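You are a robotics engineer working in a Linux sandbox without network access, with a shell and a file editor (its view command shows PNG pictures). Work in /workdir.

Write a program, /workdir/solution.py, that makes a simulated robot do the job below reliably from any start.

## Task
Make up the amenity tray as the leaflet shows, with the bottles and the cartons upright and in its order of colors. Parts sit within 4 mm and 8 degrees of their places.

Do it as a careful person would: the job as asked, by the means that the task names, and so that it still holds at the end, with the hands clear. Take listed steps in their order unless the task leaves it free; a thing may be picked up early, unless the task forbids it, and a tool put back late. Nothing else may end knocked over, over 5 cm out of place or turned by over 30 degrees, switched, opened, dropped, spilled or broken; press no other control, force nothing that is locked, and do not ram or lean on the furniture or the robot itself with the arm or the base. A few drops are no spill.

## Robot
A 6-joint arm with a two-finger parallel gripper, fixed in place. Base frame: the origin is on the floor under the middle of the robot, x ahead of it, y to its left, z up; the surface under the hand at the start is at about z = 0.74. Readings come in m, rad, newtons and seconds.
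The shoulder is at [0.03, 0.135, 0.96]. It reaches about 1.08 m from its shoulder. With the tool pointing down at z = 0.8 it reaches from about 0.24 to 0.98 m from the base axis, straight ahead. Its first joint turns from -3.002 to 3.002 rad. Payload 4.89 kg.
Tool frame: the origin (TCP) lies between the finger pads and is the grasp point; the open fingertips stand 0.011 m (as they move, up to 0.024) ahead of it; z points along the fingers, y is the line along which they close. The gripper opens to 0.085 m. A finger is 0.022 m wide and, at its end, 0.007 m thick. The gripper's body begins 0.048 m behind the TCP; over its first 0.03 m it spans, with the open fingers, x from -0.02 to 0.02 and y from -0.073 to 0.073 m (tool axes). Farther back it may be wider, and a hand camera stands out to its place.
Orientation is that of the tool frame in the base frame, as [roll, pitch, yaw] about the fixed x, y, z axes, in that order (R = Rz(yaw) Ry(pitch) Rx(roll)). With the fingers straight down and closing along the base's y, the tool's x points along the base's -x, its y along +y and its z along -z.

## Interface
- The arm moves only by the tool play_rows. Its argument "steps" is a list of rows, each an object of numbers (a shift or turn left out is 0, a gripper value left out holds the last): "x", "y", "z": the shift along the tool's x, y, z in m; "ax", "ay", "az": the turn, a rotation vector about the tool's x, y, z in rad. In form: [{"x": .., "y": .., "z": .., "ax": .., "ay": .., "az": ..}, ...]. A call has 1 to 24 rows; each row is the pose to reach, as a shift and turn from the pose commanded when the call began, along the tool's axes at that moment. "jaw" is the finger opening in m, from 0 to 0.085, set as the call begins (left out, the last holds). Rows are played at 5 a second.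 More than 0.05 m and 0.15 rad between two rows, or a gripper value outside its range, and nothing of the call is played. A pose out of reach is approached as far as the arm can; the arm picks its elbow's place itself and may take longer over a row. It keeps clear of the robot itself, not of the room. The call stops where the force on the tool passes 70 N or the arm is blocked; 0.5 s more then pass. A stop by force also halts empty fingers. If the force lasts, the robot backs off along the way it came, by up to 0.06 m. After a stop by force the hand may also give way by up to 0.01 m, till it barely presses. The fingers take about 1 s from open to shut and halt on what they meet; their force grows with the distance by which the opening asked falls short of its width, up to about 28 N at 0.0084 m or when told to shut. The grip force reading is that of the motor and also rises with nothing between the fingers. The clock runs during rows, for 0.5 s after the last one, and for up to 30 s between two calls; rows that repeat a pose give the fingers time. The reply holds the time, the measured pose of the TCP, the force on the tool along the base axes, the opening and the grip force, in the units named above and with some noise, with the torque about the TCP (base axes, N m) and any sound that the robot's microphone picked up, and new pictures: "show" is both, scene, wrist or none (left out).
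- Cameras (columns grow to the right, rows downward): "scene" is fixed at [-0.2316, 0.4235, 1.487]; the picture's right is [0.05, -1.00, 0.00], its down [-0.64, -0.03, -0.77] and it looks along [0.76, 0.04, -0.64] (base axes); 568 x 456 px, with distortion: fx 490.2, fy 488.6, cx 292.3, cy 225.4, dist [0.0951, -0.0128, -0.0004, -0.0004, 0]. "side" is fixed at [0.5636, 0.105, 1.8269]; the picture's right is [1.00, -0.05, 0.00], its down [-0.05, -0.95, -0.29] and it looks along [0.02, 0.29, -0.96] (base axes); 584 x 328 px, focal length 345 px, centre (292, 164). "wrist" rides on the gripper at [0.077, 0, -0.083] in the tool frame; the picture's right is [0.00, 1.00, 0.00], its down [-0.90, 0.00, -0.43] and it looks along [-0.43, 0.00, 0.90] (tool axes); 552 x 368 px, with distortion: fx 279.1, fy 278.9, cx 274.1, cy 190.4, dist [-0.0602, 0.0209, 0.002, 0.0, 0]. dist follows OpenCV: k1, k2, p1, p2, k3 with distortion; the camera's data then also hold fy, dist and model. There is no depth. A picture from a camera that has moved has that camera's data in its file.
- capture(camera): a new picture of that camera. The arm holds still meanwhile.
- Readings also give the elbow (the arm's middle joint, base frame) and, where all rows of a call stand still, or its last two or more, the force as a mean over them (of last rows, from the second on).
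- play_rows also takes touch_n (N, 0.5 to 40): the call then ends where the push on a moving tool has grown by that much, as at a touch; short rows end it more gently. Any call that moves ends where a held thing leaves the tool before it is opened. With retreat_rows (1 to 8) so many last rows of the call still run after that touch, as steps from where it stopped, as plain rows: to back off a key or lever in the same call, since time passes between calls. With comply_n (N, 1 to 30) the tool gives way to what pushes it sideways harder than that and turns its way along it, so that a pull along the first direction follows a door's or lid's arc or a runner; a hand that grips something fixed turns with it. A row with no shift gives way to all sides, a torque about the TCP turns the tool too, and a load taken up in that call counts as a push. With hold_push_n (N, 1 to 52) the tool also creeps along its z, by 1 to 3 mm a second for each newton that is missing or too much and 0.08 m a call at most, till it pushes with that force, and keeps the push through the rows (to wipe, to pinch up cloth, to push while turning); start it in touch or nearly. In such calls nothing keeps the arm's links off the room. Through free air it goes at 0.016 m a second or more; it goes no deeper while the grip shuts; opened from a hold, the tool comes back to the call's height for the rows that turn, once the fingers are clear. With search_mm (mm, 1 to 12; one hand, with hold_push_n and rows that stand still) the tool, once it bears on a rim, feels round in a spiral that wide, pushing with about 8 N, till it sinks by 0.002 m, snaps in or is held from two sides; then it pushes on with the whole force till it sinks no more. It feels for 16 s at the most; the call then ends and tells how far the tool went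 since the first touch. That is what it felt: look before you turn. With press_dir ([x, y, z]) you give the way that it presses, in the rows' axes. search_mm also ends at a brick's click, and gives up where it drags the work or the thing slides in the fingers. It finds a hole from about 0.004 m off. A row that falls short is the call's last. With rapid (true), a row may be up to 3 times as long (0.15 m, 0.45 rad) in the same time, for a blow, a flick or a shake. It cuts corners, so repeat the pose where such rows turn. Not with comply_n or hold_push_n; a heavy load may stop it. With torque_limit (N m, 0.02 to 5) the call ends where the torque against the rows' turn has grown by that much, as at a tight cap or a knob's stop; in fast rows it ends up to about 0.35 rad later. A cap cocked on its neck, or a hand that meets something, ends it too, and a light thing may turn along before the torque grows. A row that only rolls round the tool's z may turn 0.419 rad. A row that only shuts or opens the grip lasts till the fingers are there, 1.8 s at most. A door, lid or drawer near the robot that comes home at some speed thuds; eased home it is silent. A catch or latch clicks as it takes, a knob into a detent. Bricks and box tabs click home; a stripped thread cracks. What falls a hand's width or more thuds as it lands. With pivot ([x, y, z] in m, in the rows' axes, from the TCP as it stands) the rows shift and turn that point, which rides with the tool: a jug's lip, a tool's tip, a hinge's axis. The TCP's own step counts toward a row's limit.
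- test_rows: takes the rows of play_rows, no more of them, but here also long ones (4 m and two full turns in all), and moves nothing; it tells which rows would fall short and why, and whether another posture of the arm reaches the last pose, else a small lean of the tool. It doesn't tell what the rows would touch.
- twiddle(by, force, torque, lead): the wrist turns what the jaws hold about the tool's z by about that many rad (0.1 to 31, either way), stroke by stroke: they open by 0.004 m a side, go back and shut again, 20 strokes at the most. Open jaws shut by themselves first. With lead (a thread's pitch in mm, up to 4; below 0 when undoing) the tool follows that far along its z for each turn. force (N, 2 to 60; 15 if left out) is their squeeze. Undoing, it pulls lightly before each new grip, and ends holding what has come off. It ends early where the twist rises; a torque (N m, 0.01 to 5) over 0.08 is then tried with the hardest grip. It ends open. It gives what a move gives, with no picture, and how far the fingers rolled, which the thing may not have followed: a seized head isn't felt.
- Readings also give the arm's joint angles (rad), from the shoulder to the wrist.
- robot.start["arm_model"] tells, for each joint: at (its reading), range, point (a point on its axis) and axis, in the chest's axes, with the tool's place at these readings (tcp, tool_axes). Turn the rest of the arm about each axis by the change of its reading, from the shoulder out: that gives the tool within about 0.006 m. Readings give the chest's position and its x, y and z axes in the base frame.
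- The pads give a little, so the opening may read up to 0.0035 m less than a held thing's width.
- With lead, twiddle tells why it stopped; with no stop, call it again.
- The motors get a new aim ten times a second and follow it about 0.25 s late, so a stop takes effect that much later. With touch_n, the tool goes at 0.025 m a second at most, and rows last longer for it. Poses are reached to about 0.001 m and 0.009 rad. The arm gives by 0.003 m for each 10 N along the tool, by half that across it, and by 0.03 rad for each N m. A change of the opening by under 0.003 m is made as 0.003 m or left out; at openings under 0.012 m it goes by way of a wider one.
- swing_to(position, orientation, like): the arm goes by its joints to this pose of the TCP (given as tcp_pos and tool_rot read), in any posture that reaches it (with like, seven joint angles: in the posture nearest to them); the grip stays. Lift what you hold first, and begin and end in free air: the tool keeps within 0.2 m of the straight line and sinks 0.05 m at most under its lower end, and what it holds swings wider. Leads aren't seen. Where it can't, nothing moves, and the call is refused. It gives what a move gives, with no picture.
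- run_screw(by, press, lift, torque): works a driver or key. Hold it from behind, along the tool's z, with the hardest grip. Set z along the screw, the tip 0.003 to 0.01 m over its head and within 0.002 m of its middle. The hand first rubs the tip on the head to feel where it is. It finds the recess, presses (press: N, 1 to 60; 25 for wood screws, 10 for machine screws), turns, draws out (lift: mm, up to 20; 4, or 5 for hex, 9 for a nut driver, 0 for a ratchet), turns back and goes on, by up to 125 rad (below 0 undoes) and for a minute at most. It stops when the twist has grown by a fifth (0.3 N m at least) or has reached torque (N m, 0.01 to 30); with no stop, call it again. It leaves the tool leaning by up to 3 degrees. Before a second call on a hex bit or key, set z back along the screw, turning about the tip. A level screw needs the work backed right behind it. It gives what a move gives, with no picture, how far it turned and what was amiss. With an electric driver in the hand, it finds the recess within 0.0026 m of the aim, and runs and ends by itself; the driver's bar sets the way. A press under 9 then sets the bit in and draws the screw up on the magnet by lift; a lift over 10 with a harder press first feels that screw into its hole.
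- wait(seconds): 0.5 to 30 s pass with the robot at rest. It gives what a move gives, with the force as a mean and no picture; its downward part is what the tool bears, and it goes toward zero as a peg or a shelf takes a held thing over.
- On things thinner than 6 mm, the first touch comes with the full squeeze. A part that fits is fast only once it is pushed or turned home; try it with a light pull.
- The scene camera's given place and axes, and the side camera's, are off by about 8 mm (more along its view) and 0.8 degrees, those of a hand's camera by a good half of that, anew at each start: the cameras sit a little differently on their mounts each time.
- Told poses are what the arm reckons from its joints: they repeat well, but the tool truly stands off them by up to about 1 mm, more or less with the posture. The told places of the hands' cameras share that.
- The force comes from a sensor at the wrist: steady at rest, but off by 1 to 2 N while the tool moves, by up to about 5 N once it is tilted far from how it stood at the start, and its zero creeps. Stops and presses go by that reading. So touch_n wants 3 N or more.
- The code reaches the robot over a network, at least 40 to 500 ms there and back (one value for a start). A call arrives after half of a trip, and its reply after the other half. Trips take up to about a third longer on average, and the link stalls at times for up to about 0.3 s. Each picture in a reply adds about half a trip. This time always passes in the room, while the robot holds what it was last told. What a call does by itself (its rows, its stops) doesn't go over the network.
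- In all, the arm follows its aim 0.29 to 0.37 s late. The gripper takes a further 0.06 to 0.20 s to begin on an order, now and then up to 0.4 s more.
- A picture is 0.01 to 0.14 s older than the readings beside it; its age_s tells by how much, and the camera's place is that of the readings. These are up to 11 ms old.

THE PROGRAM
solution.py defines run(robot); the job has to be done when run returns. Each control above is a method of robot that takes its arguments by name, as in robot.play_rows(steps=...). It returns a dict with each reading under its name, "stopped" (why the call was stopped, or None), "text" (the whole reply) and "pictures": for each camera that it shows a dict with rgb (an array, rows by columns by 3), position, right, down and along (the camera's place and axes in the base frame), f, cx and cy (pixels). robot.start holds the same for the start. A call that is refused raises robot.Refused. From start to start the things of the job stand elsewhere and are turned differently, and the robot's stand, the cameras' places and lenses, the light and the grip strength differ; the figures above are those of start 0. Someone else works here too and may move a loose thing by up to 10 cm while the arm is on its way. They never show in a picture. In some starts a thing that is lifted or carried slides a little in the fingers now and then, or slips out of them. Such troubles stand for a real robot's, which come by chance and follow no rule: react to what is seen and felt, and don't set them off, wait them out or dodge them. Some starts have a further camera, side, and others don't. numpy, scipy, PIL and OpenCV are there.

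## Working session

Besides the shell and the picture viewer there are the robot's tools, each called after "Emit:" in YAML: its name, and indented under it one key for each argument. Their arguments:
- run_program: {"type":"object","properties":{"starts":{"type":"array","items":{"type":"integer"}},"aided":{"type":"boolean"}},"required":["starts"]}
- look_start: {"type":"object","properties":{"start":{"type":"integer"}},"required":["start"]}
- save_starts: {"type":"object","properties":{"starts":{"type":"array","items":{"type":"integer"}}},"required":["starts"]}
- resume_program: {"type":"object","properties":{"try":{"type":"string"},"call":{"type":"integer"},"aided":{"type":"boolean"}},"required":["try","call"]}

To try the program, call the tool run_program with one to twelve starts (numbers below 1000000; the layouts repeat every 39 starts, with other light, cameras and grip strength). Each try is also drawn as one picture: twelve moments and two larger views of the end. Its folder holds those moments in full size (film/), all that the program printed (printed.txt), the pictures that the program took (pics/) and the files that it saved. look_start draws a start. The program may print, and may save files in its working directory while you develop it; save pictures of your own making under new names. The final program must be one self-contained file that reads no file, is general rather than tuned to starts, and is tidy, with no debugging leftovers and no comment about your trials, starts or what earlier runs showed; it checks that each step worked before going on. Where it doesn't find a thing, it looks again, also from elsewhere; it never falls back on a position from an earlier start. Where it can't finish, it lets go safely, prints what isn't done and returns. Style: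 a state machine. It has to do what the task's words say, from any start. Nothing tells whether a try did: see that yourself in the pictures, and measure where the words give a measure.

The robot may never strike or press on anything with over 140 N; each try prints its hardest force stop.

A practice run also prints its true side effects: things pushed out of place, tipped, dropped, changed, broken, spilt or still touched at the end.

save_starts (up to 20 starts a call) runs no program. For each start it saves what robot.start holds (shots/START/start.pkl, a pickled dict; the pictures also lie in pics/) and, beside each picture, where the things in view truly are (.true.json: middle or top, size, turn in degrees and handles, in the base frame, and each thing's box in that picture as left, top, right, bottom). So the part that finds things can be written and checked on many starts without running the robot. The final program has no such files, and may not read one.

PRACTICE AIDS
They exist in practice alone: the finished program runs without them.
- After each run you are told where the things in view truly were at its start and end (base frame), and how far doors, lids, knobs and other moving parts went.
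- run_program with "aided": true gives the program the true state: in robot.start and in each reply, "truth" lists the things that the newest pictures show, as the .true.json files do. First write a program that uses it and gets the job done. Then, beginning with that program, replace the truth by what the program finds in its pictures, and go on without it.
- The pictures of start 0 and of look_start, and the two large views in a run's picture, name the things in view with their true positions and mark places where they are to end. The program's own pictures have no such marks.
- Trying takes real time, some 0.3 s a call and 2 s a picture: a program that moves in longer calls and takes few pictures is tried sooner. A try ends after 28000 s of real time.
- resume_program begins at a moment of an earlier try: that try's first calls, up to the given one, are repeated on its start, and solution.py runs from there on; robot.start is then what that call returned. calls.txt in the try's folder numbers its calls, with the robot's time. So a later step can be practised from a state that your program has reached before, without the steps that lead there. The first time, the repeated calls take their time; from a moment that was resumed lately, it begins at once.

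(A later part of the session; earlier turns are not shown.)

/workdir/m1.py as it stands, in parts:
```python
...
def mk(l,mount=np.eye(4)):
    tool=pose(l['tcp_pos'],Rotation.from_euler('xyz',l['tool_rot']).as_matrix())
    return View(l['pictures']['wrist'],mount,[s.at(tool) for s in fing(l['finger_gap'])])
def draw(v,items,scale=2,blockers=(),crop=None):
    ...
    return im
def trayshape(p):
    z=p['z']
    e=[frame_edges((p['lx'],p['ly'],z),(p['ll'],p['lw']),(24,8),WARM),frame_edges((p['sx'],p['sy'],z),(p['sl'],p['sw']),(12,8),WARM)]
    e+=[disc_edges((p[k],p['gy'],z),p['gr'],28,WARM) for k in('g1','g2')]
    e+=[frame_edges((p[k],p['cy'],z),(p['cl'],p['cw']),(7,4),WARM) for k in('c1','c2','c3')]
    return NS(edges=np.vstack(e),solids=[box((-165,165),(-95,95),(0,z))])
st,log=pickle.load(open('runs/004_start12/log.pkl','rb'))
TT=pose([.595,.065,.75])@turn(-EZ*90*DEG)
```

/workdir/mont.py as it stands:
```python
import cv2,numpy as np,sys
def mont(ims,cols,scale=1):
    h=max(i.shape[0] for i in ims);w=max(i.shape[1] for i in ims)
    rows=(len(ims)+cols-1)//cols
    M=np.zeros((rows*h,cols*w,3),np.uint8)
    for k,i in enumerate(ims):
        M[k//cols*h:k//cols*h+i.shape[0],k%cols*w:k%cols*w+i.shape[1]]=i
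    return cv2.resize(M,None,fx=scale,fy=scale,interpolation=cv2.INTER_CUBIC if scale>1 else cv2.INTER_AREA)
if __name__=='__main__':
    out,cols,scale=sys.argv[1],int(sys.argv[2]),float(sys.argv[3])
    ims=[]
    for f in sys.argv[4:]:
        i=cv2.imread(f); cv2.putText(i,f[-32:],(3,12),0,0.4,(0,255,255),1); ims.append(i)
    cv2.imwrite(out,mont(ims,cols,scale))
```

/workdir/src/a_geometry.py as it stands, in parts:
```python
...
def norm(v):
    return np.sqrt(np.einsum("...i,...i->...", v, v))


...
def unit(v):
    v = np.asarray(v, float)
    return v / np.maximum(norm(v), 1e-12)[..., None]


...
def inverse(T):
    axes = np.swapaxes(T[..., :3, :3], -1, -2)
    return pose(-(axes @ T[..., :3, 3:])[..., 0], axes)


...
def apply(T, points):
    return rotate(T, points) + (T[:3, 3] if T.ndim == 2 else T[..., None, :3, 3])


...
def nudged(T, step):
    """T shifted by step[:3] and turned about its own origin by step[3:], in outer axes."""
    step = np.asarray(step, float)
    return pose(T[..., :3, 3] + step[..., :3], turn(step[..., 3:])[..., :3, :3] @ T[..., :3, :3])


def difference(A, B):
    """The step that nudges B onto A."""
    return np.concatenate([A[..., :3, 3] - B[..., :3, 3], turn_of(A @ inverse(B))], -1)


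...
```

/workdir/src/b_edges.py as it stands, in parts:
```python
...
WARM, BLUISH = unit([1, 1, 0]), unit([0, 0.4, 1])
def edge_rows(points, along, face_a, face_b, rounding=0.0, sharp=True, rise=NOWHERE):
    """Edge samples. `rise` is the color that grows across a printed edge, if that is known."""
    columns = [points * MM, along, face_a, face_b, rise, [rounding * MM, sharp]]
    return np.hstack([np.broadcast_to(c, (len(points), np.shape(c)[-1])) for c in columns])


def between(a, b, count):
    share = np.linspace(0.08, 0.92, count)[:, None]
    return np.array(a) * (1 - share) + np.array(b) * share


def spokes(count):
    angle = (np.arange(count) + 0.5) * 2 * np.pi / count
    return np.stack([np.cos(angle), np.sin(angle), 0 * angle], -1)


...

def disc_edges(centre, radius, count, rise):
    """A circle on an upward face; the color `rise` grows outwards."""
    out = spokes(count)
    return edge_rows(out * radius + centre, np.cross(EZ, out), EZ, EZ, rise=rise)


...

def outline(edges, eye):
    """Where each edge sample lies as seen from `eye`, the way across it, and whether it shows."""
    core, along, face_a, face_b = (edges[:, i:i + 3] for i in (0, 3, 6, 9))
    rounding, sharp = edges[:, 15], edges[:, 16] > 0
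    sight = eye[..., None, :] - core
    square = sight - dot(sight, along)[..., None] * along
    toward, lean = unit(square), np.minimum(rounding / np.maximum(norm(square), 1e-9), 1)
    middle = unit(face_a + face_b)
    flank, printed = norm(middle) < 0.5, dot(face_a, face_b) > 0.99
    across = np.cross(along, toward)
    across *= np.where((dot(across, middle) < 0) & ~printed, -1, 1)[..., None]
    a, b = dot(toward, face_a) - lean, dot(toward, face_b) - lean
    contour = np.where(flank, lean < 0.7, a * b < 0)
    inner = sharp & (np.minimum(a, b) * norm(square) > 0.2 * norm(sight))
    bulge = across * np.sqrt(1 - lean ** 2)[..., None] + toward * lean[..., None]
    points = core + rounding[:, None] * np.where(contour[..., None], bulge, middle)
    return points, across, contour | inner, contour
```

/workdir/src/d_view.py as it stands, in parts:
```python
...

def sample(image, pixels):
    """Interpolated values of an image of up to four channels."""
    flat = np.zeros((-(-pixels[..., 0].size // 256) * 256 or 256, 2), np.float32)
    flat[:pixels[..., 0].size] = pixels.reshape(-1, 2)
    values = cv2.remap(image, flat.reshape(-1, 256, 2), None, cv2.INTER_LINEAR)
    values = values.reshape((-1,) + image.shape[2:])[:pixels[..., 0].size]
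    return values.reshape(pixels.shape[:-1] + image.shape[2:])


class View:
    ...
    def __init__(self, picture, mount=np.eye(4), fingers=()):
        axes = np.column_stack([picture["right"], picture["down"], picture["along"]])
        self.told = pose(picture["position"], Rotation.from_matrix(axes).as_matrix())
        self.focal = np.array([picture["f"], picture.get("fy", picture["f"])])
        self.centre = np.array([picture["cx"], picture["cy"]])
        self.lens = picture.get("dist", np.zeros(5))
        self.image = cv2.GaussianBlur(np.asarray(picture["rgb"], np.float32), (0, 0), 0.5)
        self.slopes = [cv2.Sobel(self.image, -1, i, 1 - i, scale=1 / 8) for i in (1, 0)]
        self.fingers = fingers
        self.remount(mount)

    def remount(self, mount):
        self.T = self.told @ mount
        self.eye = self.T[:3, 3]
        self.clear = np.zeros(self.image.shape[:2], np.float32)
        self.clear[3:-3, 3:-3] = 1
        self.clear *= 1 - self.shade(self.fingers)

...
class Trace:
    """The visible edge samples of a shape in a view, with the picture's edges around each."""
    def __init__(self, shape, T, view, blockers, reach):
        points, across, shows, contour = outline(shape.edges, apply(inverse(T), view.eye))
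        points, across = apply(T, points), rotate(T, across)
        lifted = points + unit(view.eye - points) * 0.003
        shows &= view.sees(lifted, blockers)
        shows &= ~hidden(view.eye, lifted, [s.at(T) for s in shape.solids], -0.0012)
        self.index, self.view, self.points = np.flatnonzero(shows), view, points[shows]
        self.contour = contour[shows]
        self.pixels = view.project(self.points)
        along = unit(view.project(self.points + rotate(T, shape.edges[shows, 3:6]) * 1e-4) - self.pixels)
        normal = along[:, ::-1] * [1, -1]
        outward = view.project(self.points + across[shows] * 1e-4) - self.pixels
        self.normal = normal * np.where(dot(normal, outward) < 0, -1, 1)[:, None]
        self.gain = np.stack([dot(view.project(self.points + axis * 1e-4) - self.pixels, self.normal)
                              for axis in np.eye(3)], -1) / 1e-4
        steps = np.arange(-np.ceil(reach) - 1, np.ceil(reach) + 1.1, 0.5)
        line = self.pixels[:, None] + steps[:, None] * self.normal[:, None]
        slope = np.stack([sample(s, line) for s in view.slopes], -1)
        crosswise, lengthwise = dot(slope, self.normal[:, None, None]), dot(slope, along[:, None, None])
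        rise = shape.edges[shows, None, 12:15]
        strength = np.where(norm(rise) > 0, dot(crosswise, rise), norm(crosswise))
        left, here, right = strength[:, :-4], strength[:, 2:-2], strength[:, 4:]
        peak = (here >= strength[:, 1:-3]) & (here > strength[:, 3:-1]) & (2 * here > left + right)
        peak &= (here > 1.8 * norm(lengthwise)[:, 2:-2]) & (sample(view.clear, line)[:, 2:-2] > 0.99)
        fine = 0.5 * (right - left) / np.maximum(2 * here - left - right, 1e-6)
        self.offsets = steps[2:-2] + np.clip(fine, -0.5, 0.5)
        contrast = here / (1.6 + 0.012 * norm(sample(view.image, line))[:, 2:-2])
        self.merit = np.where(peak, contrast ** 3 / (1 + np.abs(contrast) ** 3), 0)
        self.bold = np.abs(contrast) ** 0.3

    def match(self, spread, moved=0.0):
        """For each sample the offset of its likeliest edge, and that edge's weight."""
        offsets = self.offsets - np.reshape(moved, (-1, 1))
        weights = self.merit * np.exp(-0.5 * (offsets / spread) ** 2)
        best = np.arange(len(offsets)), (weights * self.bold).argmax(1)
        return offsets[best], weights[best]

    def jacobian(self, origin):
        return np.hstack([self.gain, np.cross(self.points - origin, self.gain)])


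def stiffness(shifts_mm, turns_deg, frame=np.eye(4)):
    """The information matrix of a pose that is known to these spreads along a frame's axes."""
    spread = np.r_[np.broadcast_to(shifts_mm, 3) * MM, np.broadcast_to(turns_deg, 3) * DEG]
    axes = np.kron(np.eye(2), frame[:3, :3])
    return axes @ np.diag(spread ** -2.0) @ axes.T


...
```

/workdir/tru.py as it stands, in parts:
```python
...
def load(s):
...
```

View /workdir/v/a.png

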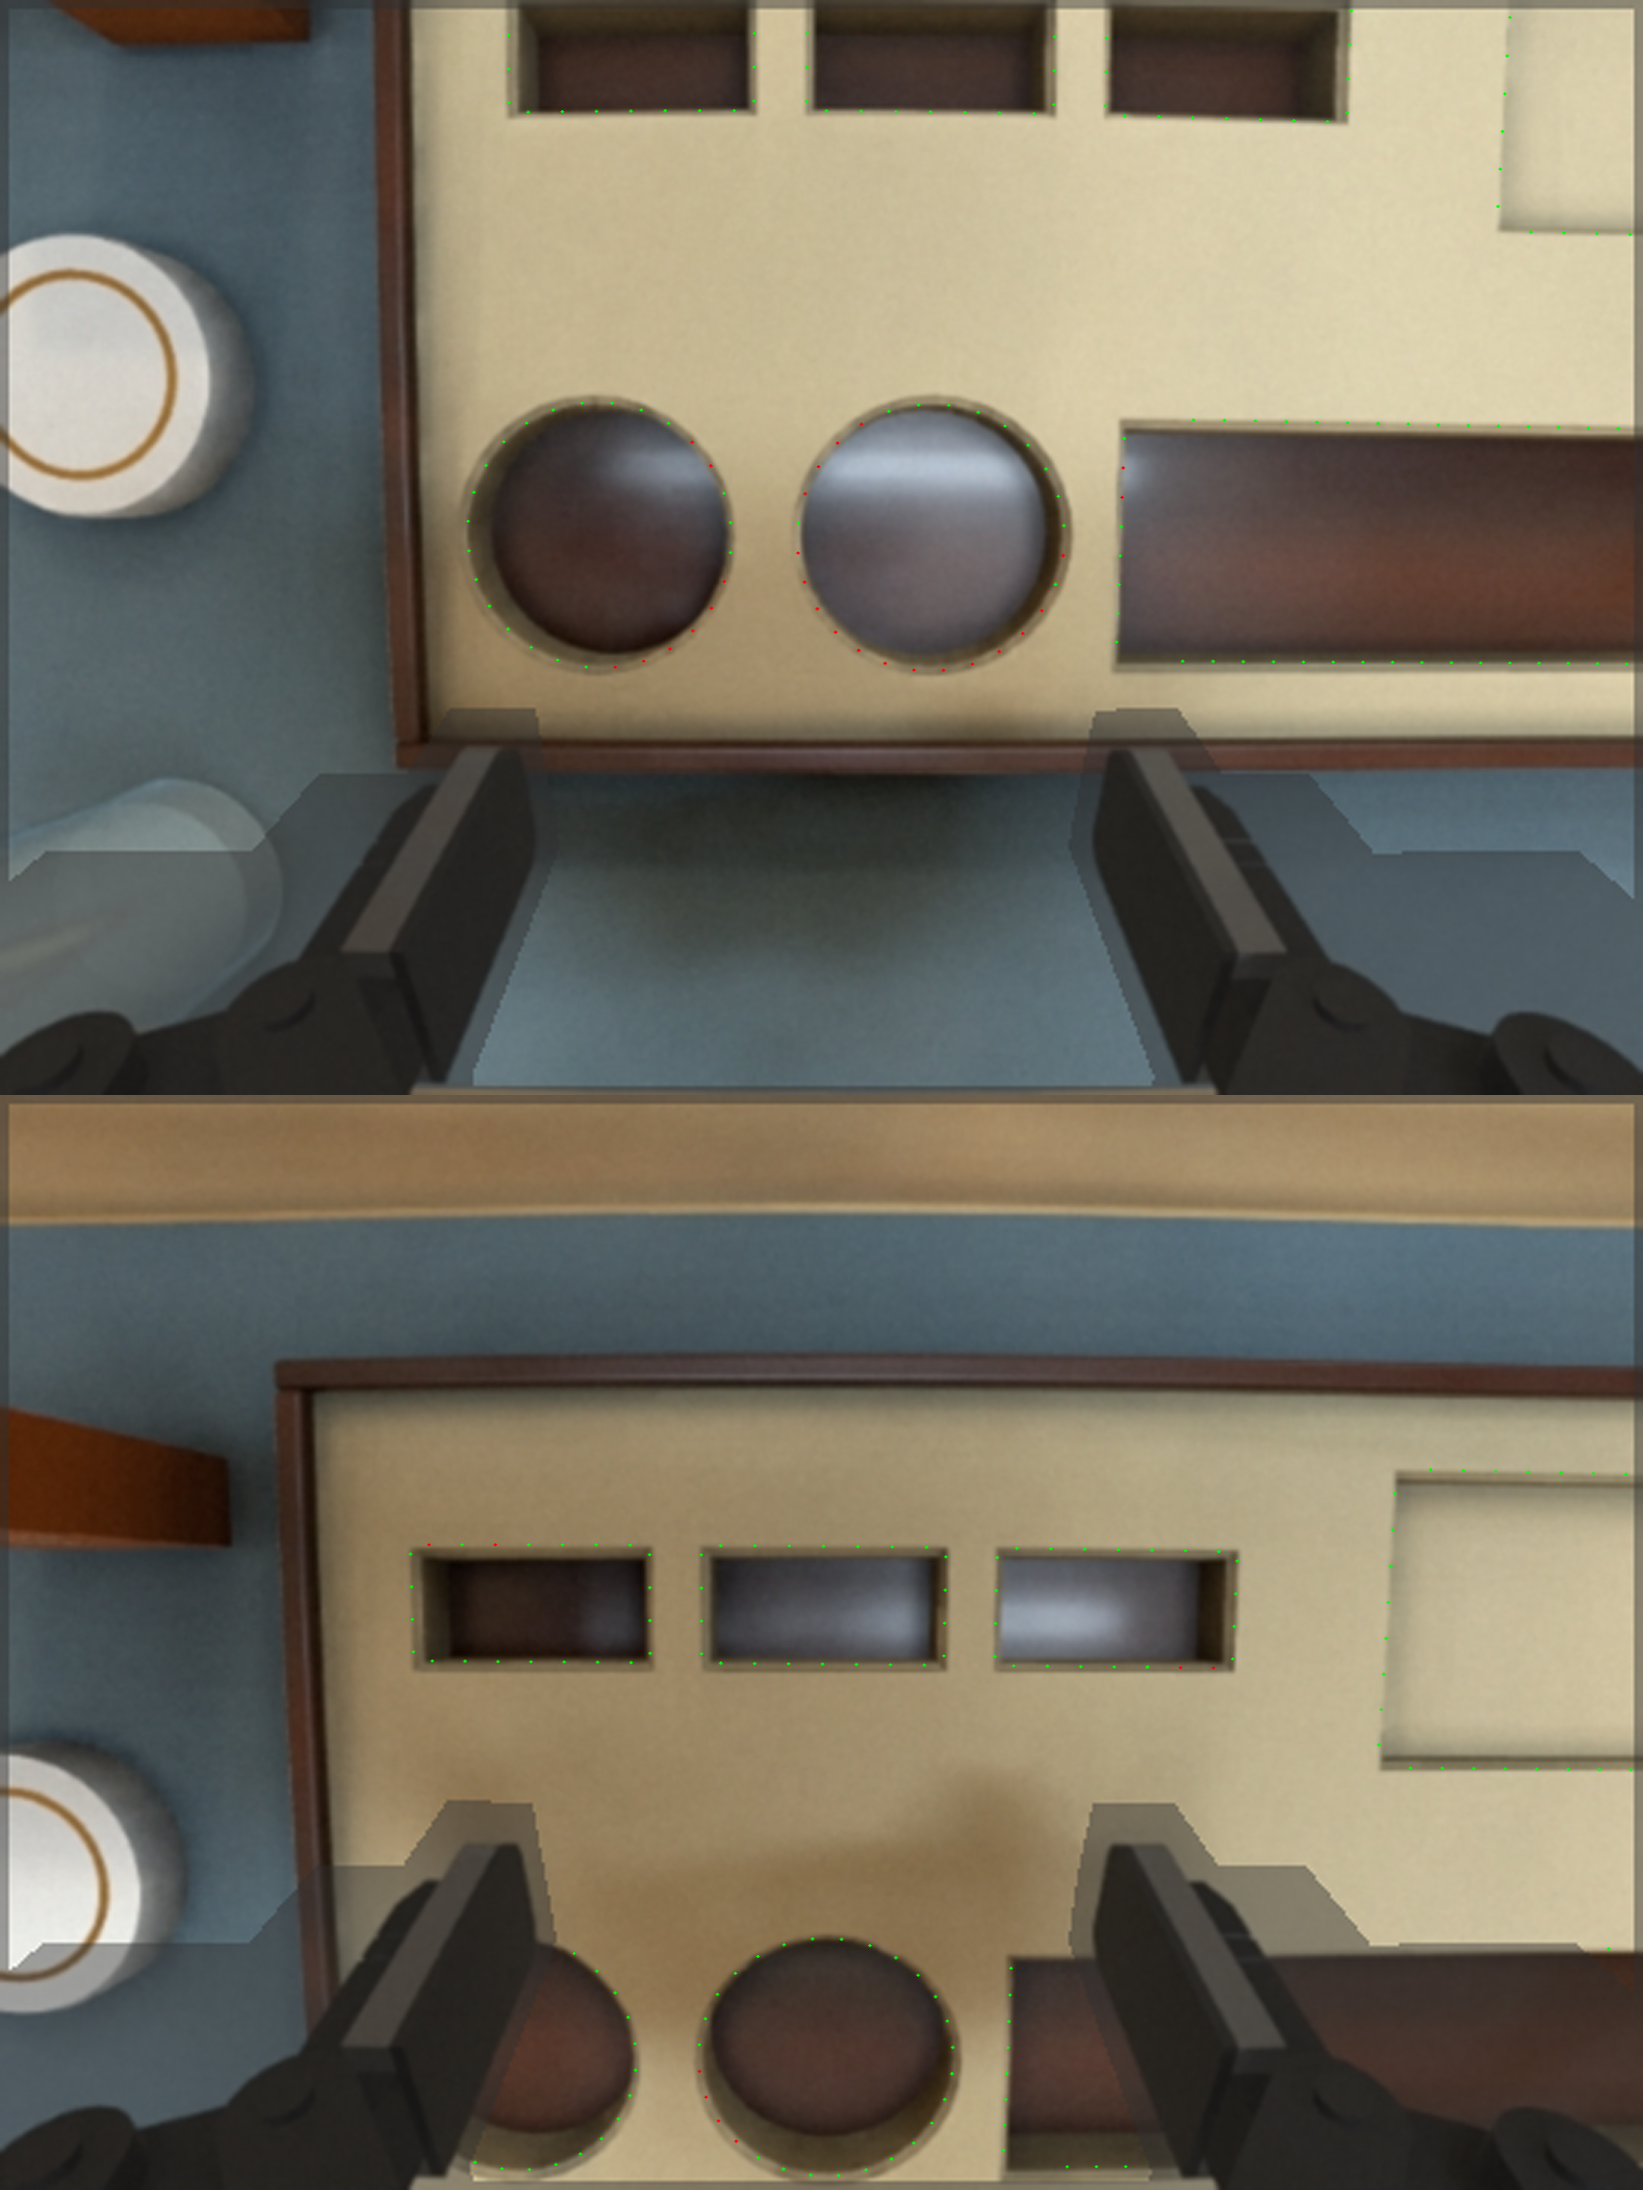

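```bash
cd /workdir; python3 - <<'E'
s=open('src/b_edges.py').read()
a=s.index('def disc_edges'); b=s.index('def outline')
s=s[:a]+'''def circle(centre, radius, count):
    """Points on a level circle and the outward direction at each."""
    return spokes(count) * radius + centre, spokes(count)


def rectangle(centre, size, counts):
    """Points on a level rectangle and the outward direction at each."""
    half, points, outward = np.array([*size, 0]) / 2, [], []
    for out, count in zip((EY, EX, -EY, -EX), 2 * list(counts)):
        along = np.cross(EZ, out)
        points.extend(between((out - along) * half, (out + along) * half, count) + centre)
        outward.extend([out] * count)
    return np.array(points), np.array(outward)


def printed_edges(line, rise, facing=1):
    """A closed line on a top or bottom face; the color `rise` grows outwards."""
    points, out = line
    return edge_rows(points, np.cross(facing * EZ, out), facing * EZ, facing * EZ, rise=rise)


def pocket_edges(line, width, depth):
    """The mouth of a pocket with a chamfer of this width and depth."""
    points, out = line
    along, chamfer = np.cross(EZ, out), unit(EZ * width - out * depth)
    return np.vstack([edge_rows(points - EZ * depth, along, chamfer, chamfer, rise=WARM),
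                      edge_rows(points + out * width, along, EZ, chamfer, sharp=False, rise=WARM),
                      edge_rows(points + out * width, along, -out, -out, rise=WARM)])


'''+s[b:]
s=s.replace("flank, printed = norm(middle) < 0.5, dot(face_a, face_b) > 0.99","flank, signed = norm(middle) < 0.5, norm(edges[:, 12:15]) > 0").replace("& ~printed","& ~signed")
open('src/b_edges.py','w').write(s)
s=open('m1.py').read()
a=s.index('def trayshape'); b=s.index('st,log=')
s=s[:a]+'''def trayshape(p):
    z=p['z']
    L=[rectangle((p['lx'],p['ly'],z),(p['ll'],p['lw']),(24,8)),rectangle((p['sx'],p['sy'],z),(p['sl'],p['sw']),(12,8))]
    L+=[circle((p[k],p['gy'],z),p['gr'],28) for k in('g1','g2')]
    L+=[rectangle((p[k],p['cy'],z),(p['cl'],p['cw']),(7,4)) for k in('c1','c2','c3')]
    e=[pocket_edges(l,p['w'],p['d']) for l in L]
    P,o=rectangle((0,0,24),(p['L'],p['W']),(30,18)); r=p['r']
    e.append(edge_rows(P-(o+EZ)*r,np.cross(EZ,o),EZ,o,r,False))
    P,o=rectangle((0,0,z),(p['Li'],p['Wi']),(30,18))
    e.append(edge_rows(P,np.cross(EZ,o),-o,-o,rise=-WARM))
    e.append(edge_rows(P+EZ*(24-z-r)+o*r,np.cross(EZ,o),-o,EZ,r,False))
    return NS(edges=np.vstack(e),solids=[box((-165,165),(-95,95),(0,z))])
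def joint(VV,shape,p,keys,T,mount,its=8,spread=1.0,fixmount=False,prior=stiffness(1e3,1e3),blockers=(),quiet=False):
    E=np.zeros((len(VV),6));T0=T;p0=dict(p)
    for it in range(its):
        n=12+len(keys)+6*len(VV);H=np.zeros((n,n));g=np.zeros(n);sh=shape(p);rr=[];ww=[]
        for i,v in enumerate(VV):
            v.remount(mount@nudged(np.eye(4),E[i]));t=Trace(sh,T,v,blockers,4);o,w=t.match(spread*(1.8 if it<2 else 1));rr.append(np.sqrt((w*o*o).sum()/w.sum()));ww.append(w.mean())
            J=np.zeros((len(o),n));Jc=-t.jacobian(v.eye)@np.kron(np.eye(2),v.T[:3,:3]);J[:,:6]=Jc;J[:,6:12]=t.jacobian(T[:3,3]);b=12+len(keys)+6*i;J[:,b:b+6]=Jc
            for j,k in enumerate(keys):
                P=apply(T,outline(shape({**p,k:p[k]+.01}).edges,apply(inverse(T),v.eye))[0][t.index]);J[:,12+j]=np.clip(dot(P-t.points,t.gain)/.01,-5,5)
            H+=J.T*w@J;g+=J.T*w@o;S=stiffness(.3,.04);H[b:b+6,b:b+6]+=S;g[b:b+6]-=S@E[i]
        if fixmount: H[:6,:6]+=np.eye(6)*1e14
        H[6:12,6:12]+=prior;g[6:12]-=prior@difference(T,T0)
        for j,k in enumerate(keys): H[12+j,12+j]+=.3; g[12+j]-=.3*(p[k]-p0[k])
        d=np.linalg.solve(H,g);mount=mount@nudged(np.eye(4),d[:6]);T=nudged(T,d[6:12]);E+=d[12+len(keys):].reshape(-1,6)
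        for j,k in enumerate(keys):p[k]+=d[12+j]
    if not quiet: print('rms',np.array(rr),'\\nw',np.array(ww));print({k:round(float(v),2) for k,v in p.items()})
    return mount,T,E
'''+s[b:]
open('m1.py','w').write(s)
E
cat > m2.py <<'E'
exec(open('m1.py').read())
VV=[mk(l) for l in log[:13]]
mount,T,_=pickle.load(open('cal12.pkl','rb'))
p=dict(z=19.,lx=-68,ly=49,ll=173,lw=47,sx=-100,sy=-44,sl=85,sw=57,g1=56.5,g2=123,gy=49,gr=26,c1=0,c2=58,c3=116,cy=-46,cl=45,cw=21,w=1.5,d=2.5,L=330,W=190,Li=318,Wi=178,r=1)
keys=[k for k in p]
mount,T,E=joint(VV,trayshape,p,keys,TT,mount,14,prior=stiffness(3,.3))
print(difference(mount,np.eye(4))*1e3,difference(T,TT)*1e3);print(E.std(0)*1e3)
pickle.dump((mount,T,p),open('cal12b.pkl','wb'))
cv2.imwrite('v/a.png',mont([draw(VV[i],[(trayshape(p),T)],3)[250:850,300:1400] for i in (10,11)],1))
E
python3 m2.py
```

```text
rms [0.41 0.43 0.42 0.46 0.38 0.38 0.37 0.36 0.45 0.47 0.53 0.44 0.49] 
w [0.9  0.88 0.89 0.87 0.9  0.91 0.92 0.92 0.88 0.87 0.83 0.89 0.83]
{'z': 20.08, 'lx': -67.55, 'ly': 49.83, 'll': 173.76, 'lw': 48.24, 'sx': -99.52, 'sy': -43.46, 'sl': 86.36, 'sw': 59.59, 'g1': 57.02, 'g2': 123.73, 'gy': 47.87, 'gr': 26.47, 'c1': -0.56, 'c2': 58.15, 'c3': 116.81, 'cy': -46.55, 'cl': 48.1, 'cw': 23.32, 'w': 0.18, 'd': -0.26, 'L': 331.88, 'W': 191.15, 'Li': 319.93, 'Wi': 179.1, 'r': 1.11}
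[ 0.74 -3.86 -6.6   6.29 -0.83 -0.14] [ 0.41  0.31 -0.29  1.43 -0.58  0.81]
[0.2  0.13 0.19 0.25 0.3  0.5 ]
```

View /workdir/v/a.png

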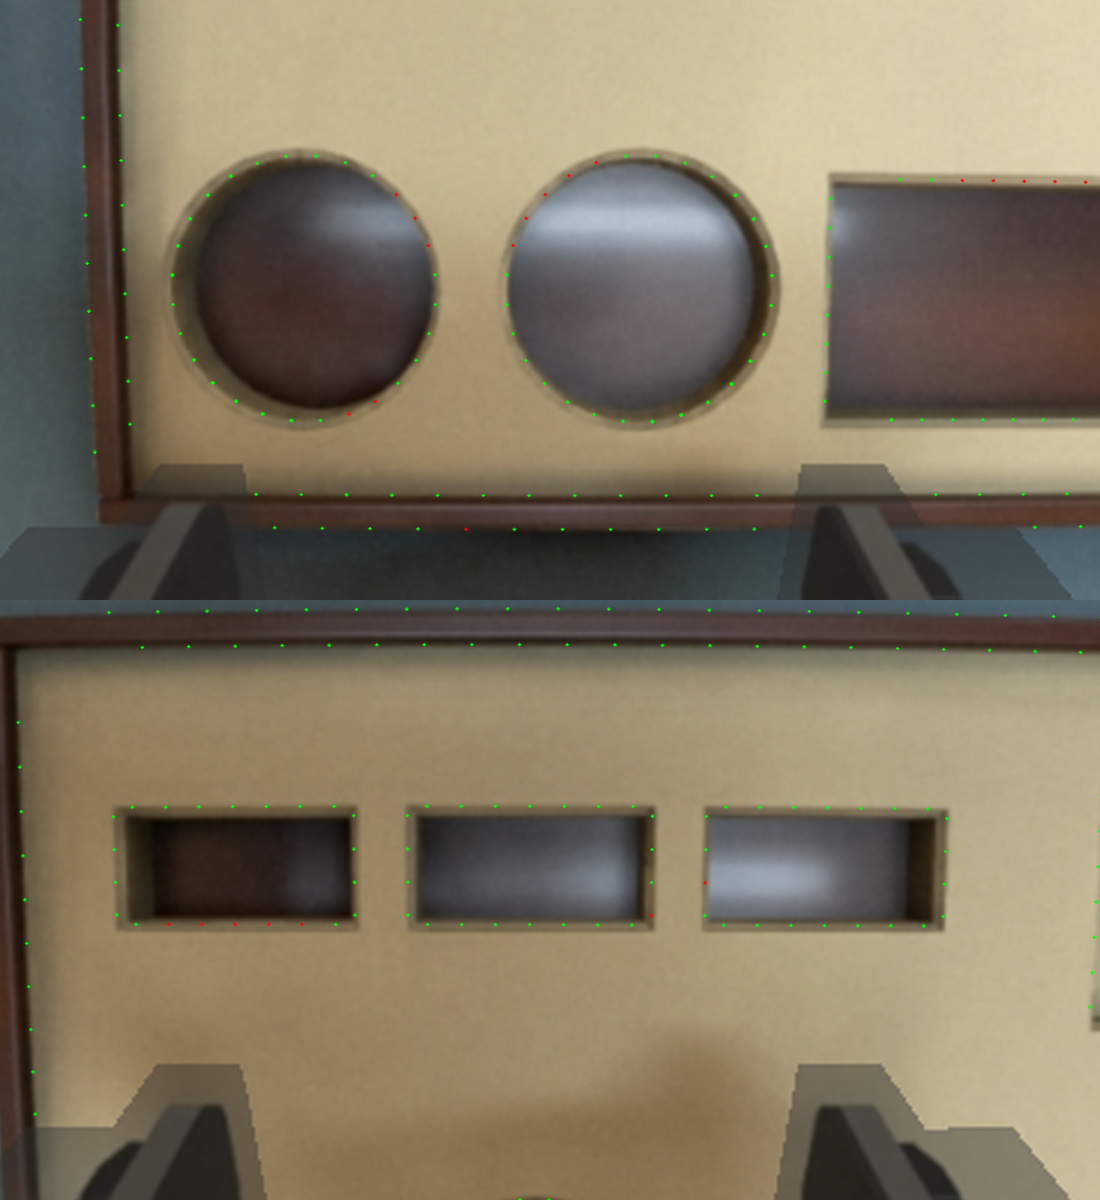

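```bash
cd /workdir; python3 - <<'E'
exec(open('m1.py').read())
def cr(i,x,y,w=90,h=60):
    a=log[i]['pictures']['wrist']['rgb'][y:y+h,x:x+w,::-1].astype(float)
    return cv2.resize(np.uint8(np.clip(a*255/a.max(),0,255)),None,fx=6,fy=6,interpolation=cv2.INTER_CUBIC)
cv2.imwrite('v/a.png',mont([cr(10,150,170),cr(10,320,130),cr(11,130,145),cr(13,20,220),cr(26,130,5),cr(27,440,60)],3))
E
```

```text
(no output)
```

View /workdir/v/a.png

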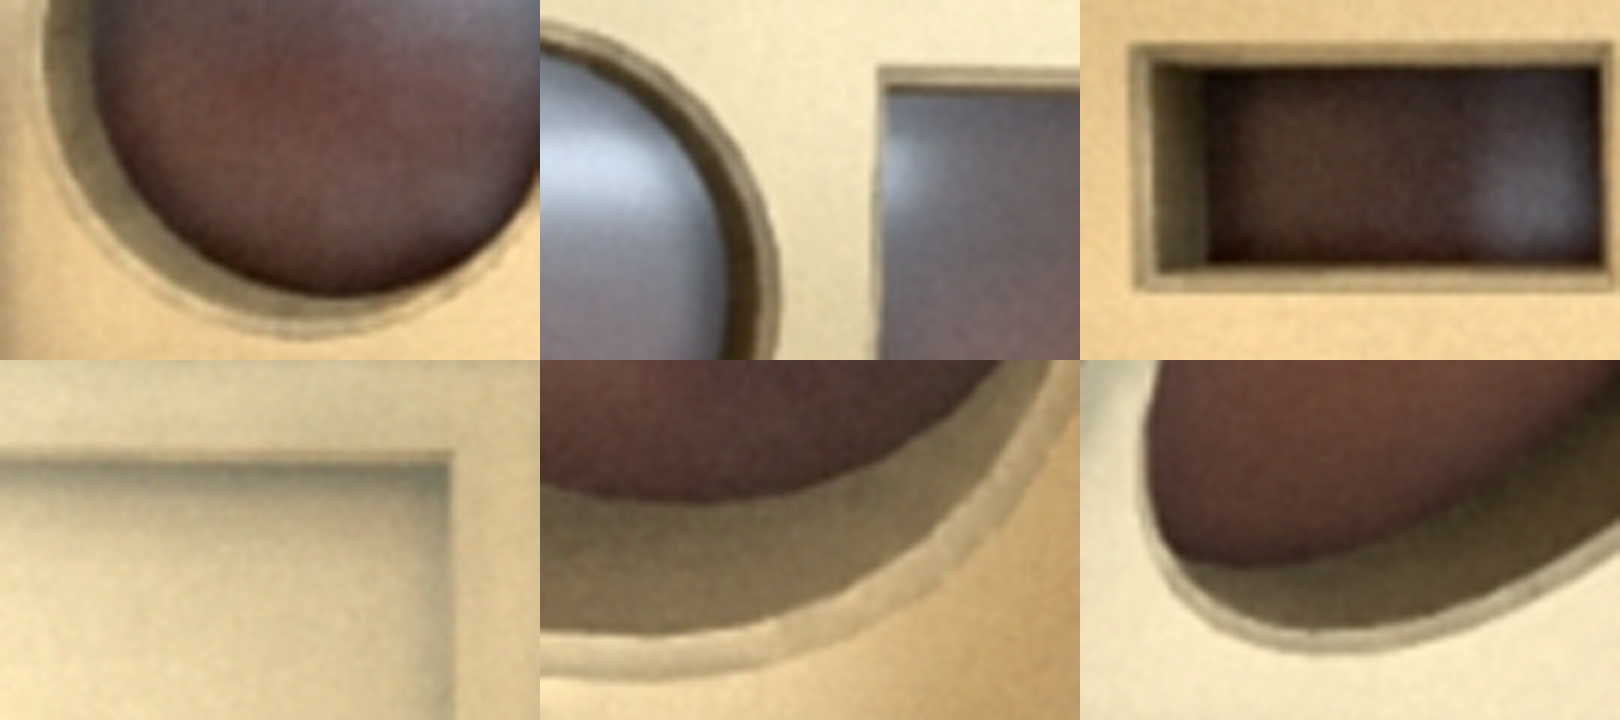

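```bash
cd /workdir; python3 - <<'E'
s=open('src/d_view.py').read()
s=s.replace('def sample(image, pixels):','def sample(image, pixels, method=cv2.INTER_LINEAR):').replace("None, cv2.INTER_LINEAR)","None, method)")
s=s.replace('''        self.image = cv2.GaussianBlur(np.asarray(picture["rgb"], np.float32), (0, 0), 0.5)
        self.slopes = [cv2.Sobel(self.image, -1, i, 1 - i, scale=1 / 8) for i in (1, 0)]
''','''        self.image = np.ascontiguousarray(picture["rgb"], np.float32)
        self.grain = float(np.median(norm(np.diff(self.image, axis=1))))
''')
a=s.index("        steps = np.arange(-np.ceil"); b=s.index("    def match")
s=s[:a]+'''        steps = np.arange(-np.ceil(reach) - 1.5, np.ceil(reach) + 1.6, 0.5)
        line = self.pixels[:, None] + steps[:, None] * self.normal[:, None]
        lanes = [sample(view.image, line + side * along[:, None], cv2.INTER_CUBIC) for side in (-1.5, 0, 1.5)]
        profile = sum(lanes) / 3
        crosswise, lengthwise = profile[:, 2:] - profile[:, :-2], (lanes[2] - lanes[0])[:, 3:-3] / 3
        rise = shape.edges[shows, None, 12:15]
        strength = np.where(norm(rise) > 0, dot(crosswise, rise), norm(crosswise))
        left, here, right = strength[:, :-4], strength[:, 2:-2], strength[:, 4:]
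        peak = (here >= strength[:, 1:-3]) & (here > strength[:, 3:-1]) & (2 * here > left + right)
        peak &= (here > 2.2 * norm(lengthwise)) & (sample(view.clear, line[:, 3:-3]) > 0.99)
        fine = 0.5 * (right - left) / np.maximum(2 * here - left - right, 1e-6)
        self.offsets = steps[3:-3] + np.clip(fine, -0.5, 0.5)
        contrast = here / (1.2 * view.grain + 0.012 * norm(profile[:, 3:-3]) + 0.5)
        self.merit = np.where(peak, contrast ** 3 / (1 + np.abs(contrast) ** 3), 0)
        self.bold = np.abs(contrast) ** 0.3

'''+s[b:]
open('src/d_view.py','w').write(s)
E
cat > m2.py <<'E'
exec(open('m1.py').read())
VV=[mk(l) for l in log[:13]]
print([v.grain for v in VV[:3]],np.array([mk(pickle.load(open(f'shots/{s}/start.pkl','rb'))).grain for s in range(39)]))
for w,d in [(1.2,1.2),(2,2),(1.5,2.5),(1.5,1.5)]:
  mount,T,_=pickle.load(open('cal12b.pkl','rb'))
  p=dict(z=20.,lx=-67,ly=50,ll=173,lw=47,sx=-99,sy=-43,sl=85,sw=57,g1=57,g2=123,gy=48,gr=25.5,c1=0,c2=58,c3=116,cy=-46,cl=45,cw=21,w=w,d=d,L=330,W=190,Li=318,Wi=178,r=1)
  keys=[k for k in p if k not in 'wd']
  mount,T,E=joint(VV,trayshape,p,keys,TT,mount,14,spread=.8,prior=stiffness((3,3,.01),.3))
  print(difference(mount,np.eye(4))*1e3,difference(T,TT)*1e3);print(E.std(0)*1e3)
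pickle.dump((mount,T,p),open('cal12c.pkl','wb'))
cv2.imwrite('v/a.png',mont([draw(VV[i],[(trayshape(p),T)],3)[350:750,300:1400] for i in (10,11)],1))
E
python3 m2.py
```

```text
[1.7320507764816284, 1.7320507764816284, 1.7320507764816284] [2.83 3.61 3.61 3.46 3.32 4.12 2.45 3.   2.24 2.24 1.73 2.83 1.73 2.83 2.24 2.24 1.73 3.61 3.   3.   2.45 2.   3.46 2.45 1.41 3.   2.45 3.74 2.24 2.45 3.74 3.16 3.61 3.   1.73
 2.45 4.12 3.   3.32]
rms [0.37 0.38 0.33 0.38 0.37 0.32 0.34 0.34 0.38 0.36 0.38 0.4  0.42] 
w [0.85 0.85 0.87 0.86 0.86 0.91 0.88 0.87 0.86 0.86 0.87 0.83 0.75]
{'z': 19.85, 'lx': -66.93, 'ly': 49.93, 'll': 171.76, 'lw': 47.78, 'sx': -98.23, 'sy': -43.64, 'sl': 85.36, 'sw': 58.64, 'g1': 56.94, 'g2': 123.95, 'gy': 47.97, 'gr': 26.31, 'c1': -0.01, 'c2': 57.91, 'c3': 115.98, 'cy': -45.88, 'cl': 45.74, 'cw': 21.56, 'w': 1.2, 'd': 1.2, 'L': 329.49, 'W': 189.62, 'Li': 318.23, 'Wi': 178.07, 'r': 1.1}
[ 0.66 -4.15 -4.99  5.62 -0.19 -0.2 ] [ 0.35  0.48 -0.    0.5  -2.23  0.92]
[0.11 0.1  0.13 0.1  0.21 0.17]
rms [0.35 0.31 0.32 0.33 0.28 0.26 0.31 0.3  0.36 0.37 0.31 0.32 0.4 ] 
w [0.84 0.86 0.85 0.85 0.9  0.93 0.88 0.88 0.86 0.83 0.89 0.9  0.83]
{'z': 19.92, 'lx': -66.56, 'ly': 50.05, 'll': 170.78, 'lw': 47.66, 'sx': -98.5, 'sy': -43.9, 'sl': 83.39, 'sw': 58.23, 'g1': 57.1, 'g2': 124.18, 'gy': 48.08, 'gr': 26.19, 'c1': 0.03, 'c2': 58.06, 'c3': 116.2, 'cy': -45.97, 'cl': 45.47, 'cw': 21.31, 'w': 2.0, 'd': 2.0, 'L': 330.02, 'W': 190.0, 'Li': 318.75, 'Wi': 178.44, 'r': 0.97}
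[ 0.57 -4.15 -5.47  5.42  0.05  0.11] [ 0.36  0.49 -0.    0.13 -3.23  0.79]
[0.11 0.1  0.16 0.2  0.22 0.27]
rms [0.32 0.27 0.28 0.3  0.25 0.2  0.26 0.25 0.29 0.34 0.2  0.31 0.37] 
w [0.86 0.88 0.87 0.87 0.91 0.95 0.9  0.9  0.9  0.85 0.94 0.9  0.85]
{'z': 20.21, 'lx': -66.55, 'ly': 50.05, 'll': 170.97, 'lw': 47.76, 'sx': -98.55, 'sy': -43.9, 'sl': 83.56, 'sw': 58.2, 'g1': 57.05, 'g2': 124.1, 'gy': 48.04, 'gr': 26.26, 'c1': 0.05, 'c2': 58.06, 'c3': 116.12, 'cy': -45.93, 'cl': 45.58, 'cw': 21.45, 'w': 1.5, 'd': 2.5, 'L': 329.86, 'W': 189.93, 'Li': 317.84, 'Wi': 177.93, 'r': 1.44}
[ 0.55 -4.3  -5.09  5.03  0.05  0.32] [ 0.34  0.47 -0.    0.41 -3.12  0.56]
[0.11 0.08 0.14 0.15 0.23 0.21]
rms [0.33 0.31 0.28 0.34 0.29 0.21 0.29 0.26 0.34 0.28 0.27 0.29 0.36] 
w [0.86 0.88 0.89 0.87 0.9  0.95 0.89 0.9  0.88 0.88 0.92 0.91 0.83]
{'z': 19.81, 'lx': -66.72, 'ly': 49.97, 'll': 171.33, 'lw': 47.73, 'sx': -98.24, 'sy': -43.82, 'sl': 84.59, 'sw': 58.28, 'g1': 57.01, 'g2': 123.99, 'gy': 47.99, 'gr': 26.26, 'c1': 0.05, 'c2': 58.0, 'c3': 116.01, 'cy': -45.9, 'cl': 45.6, 'cw': 21.46, 'w': 1.5, 'd': 1.5, 'L': 329.48, 'W': 189.65, 'Li': 318.28, 'Wi': 178.12, 'r': 1.1}
[ 0.64 -4.14 -4.99  5.61 -0.14  0.06] [ 0.36  0.52 -0.    0.15 -2.4   0.68]
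[0.11 0.09 0.14 0.12 0.22 0.23]
```

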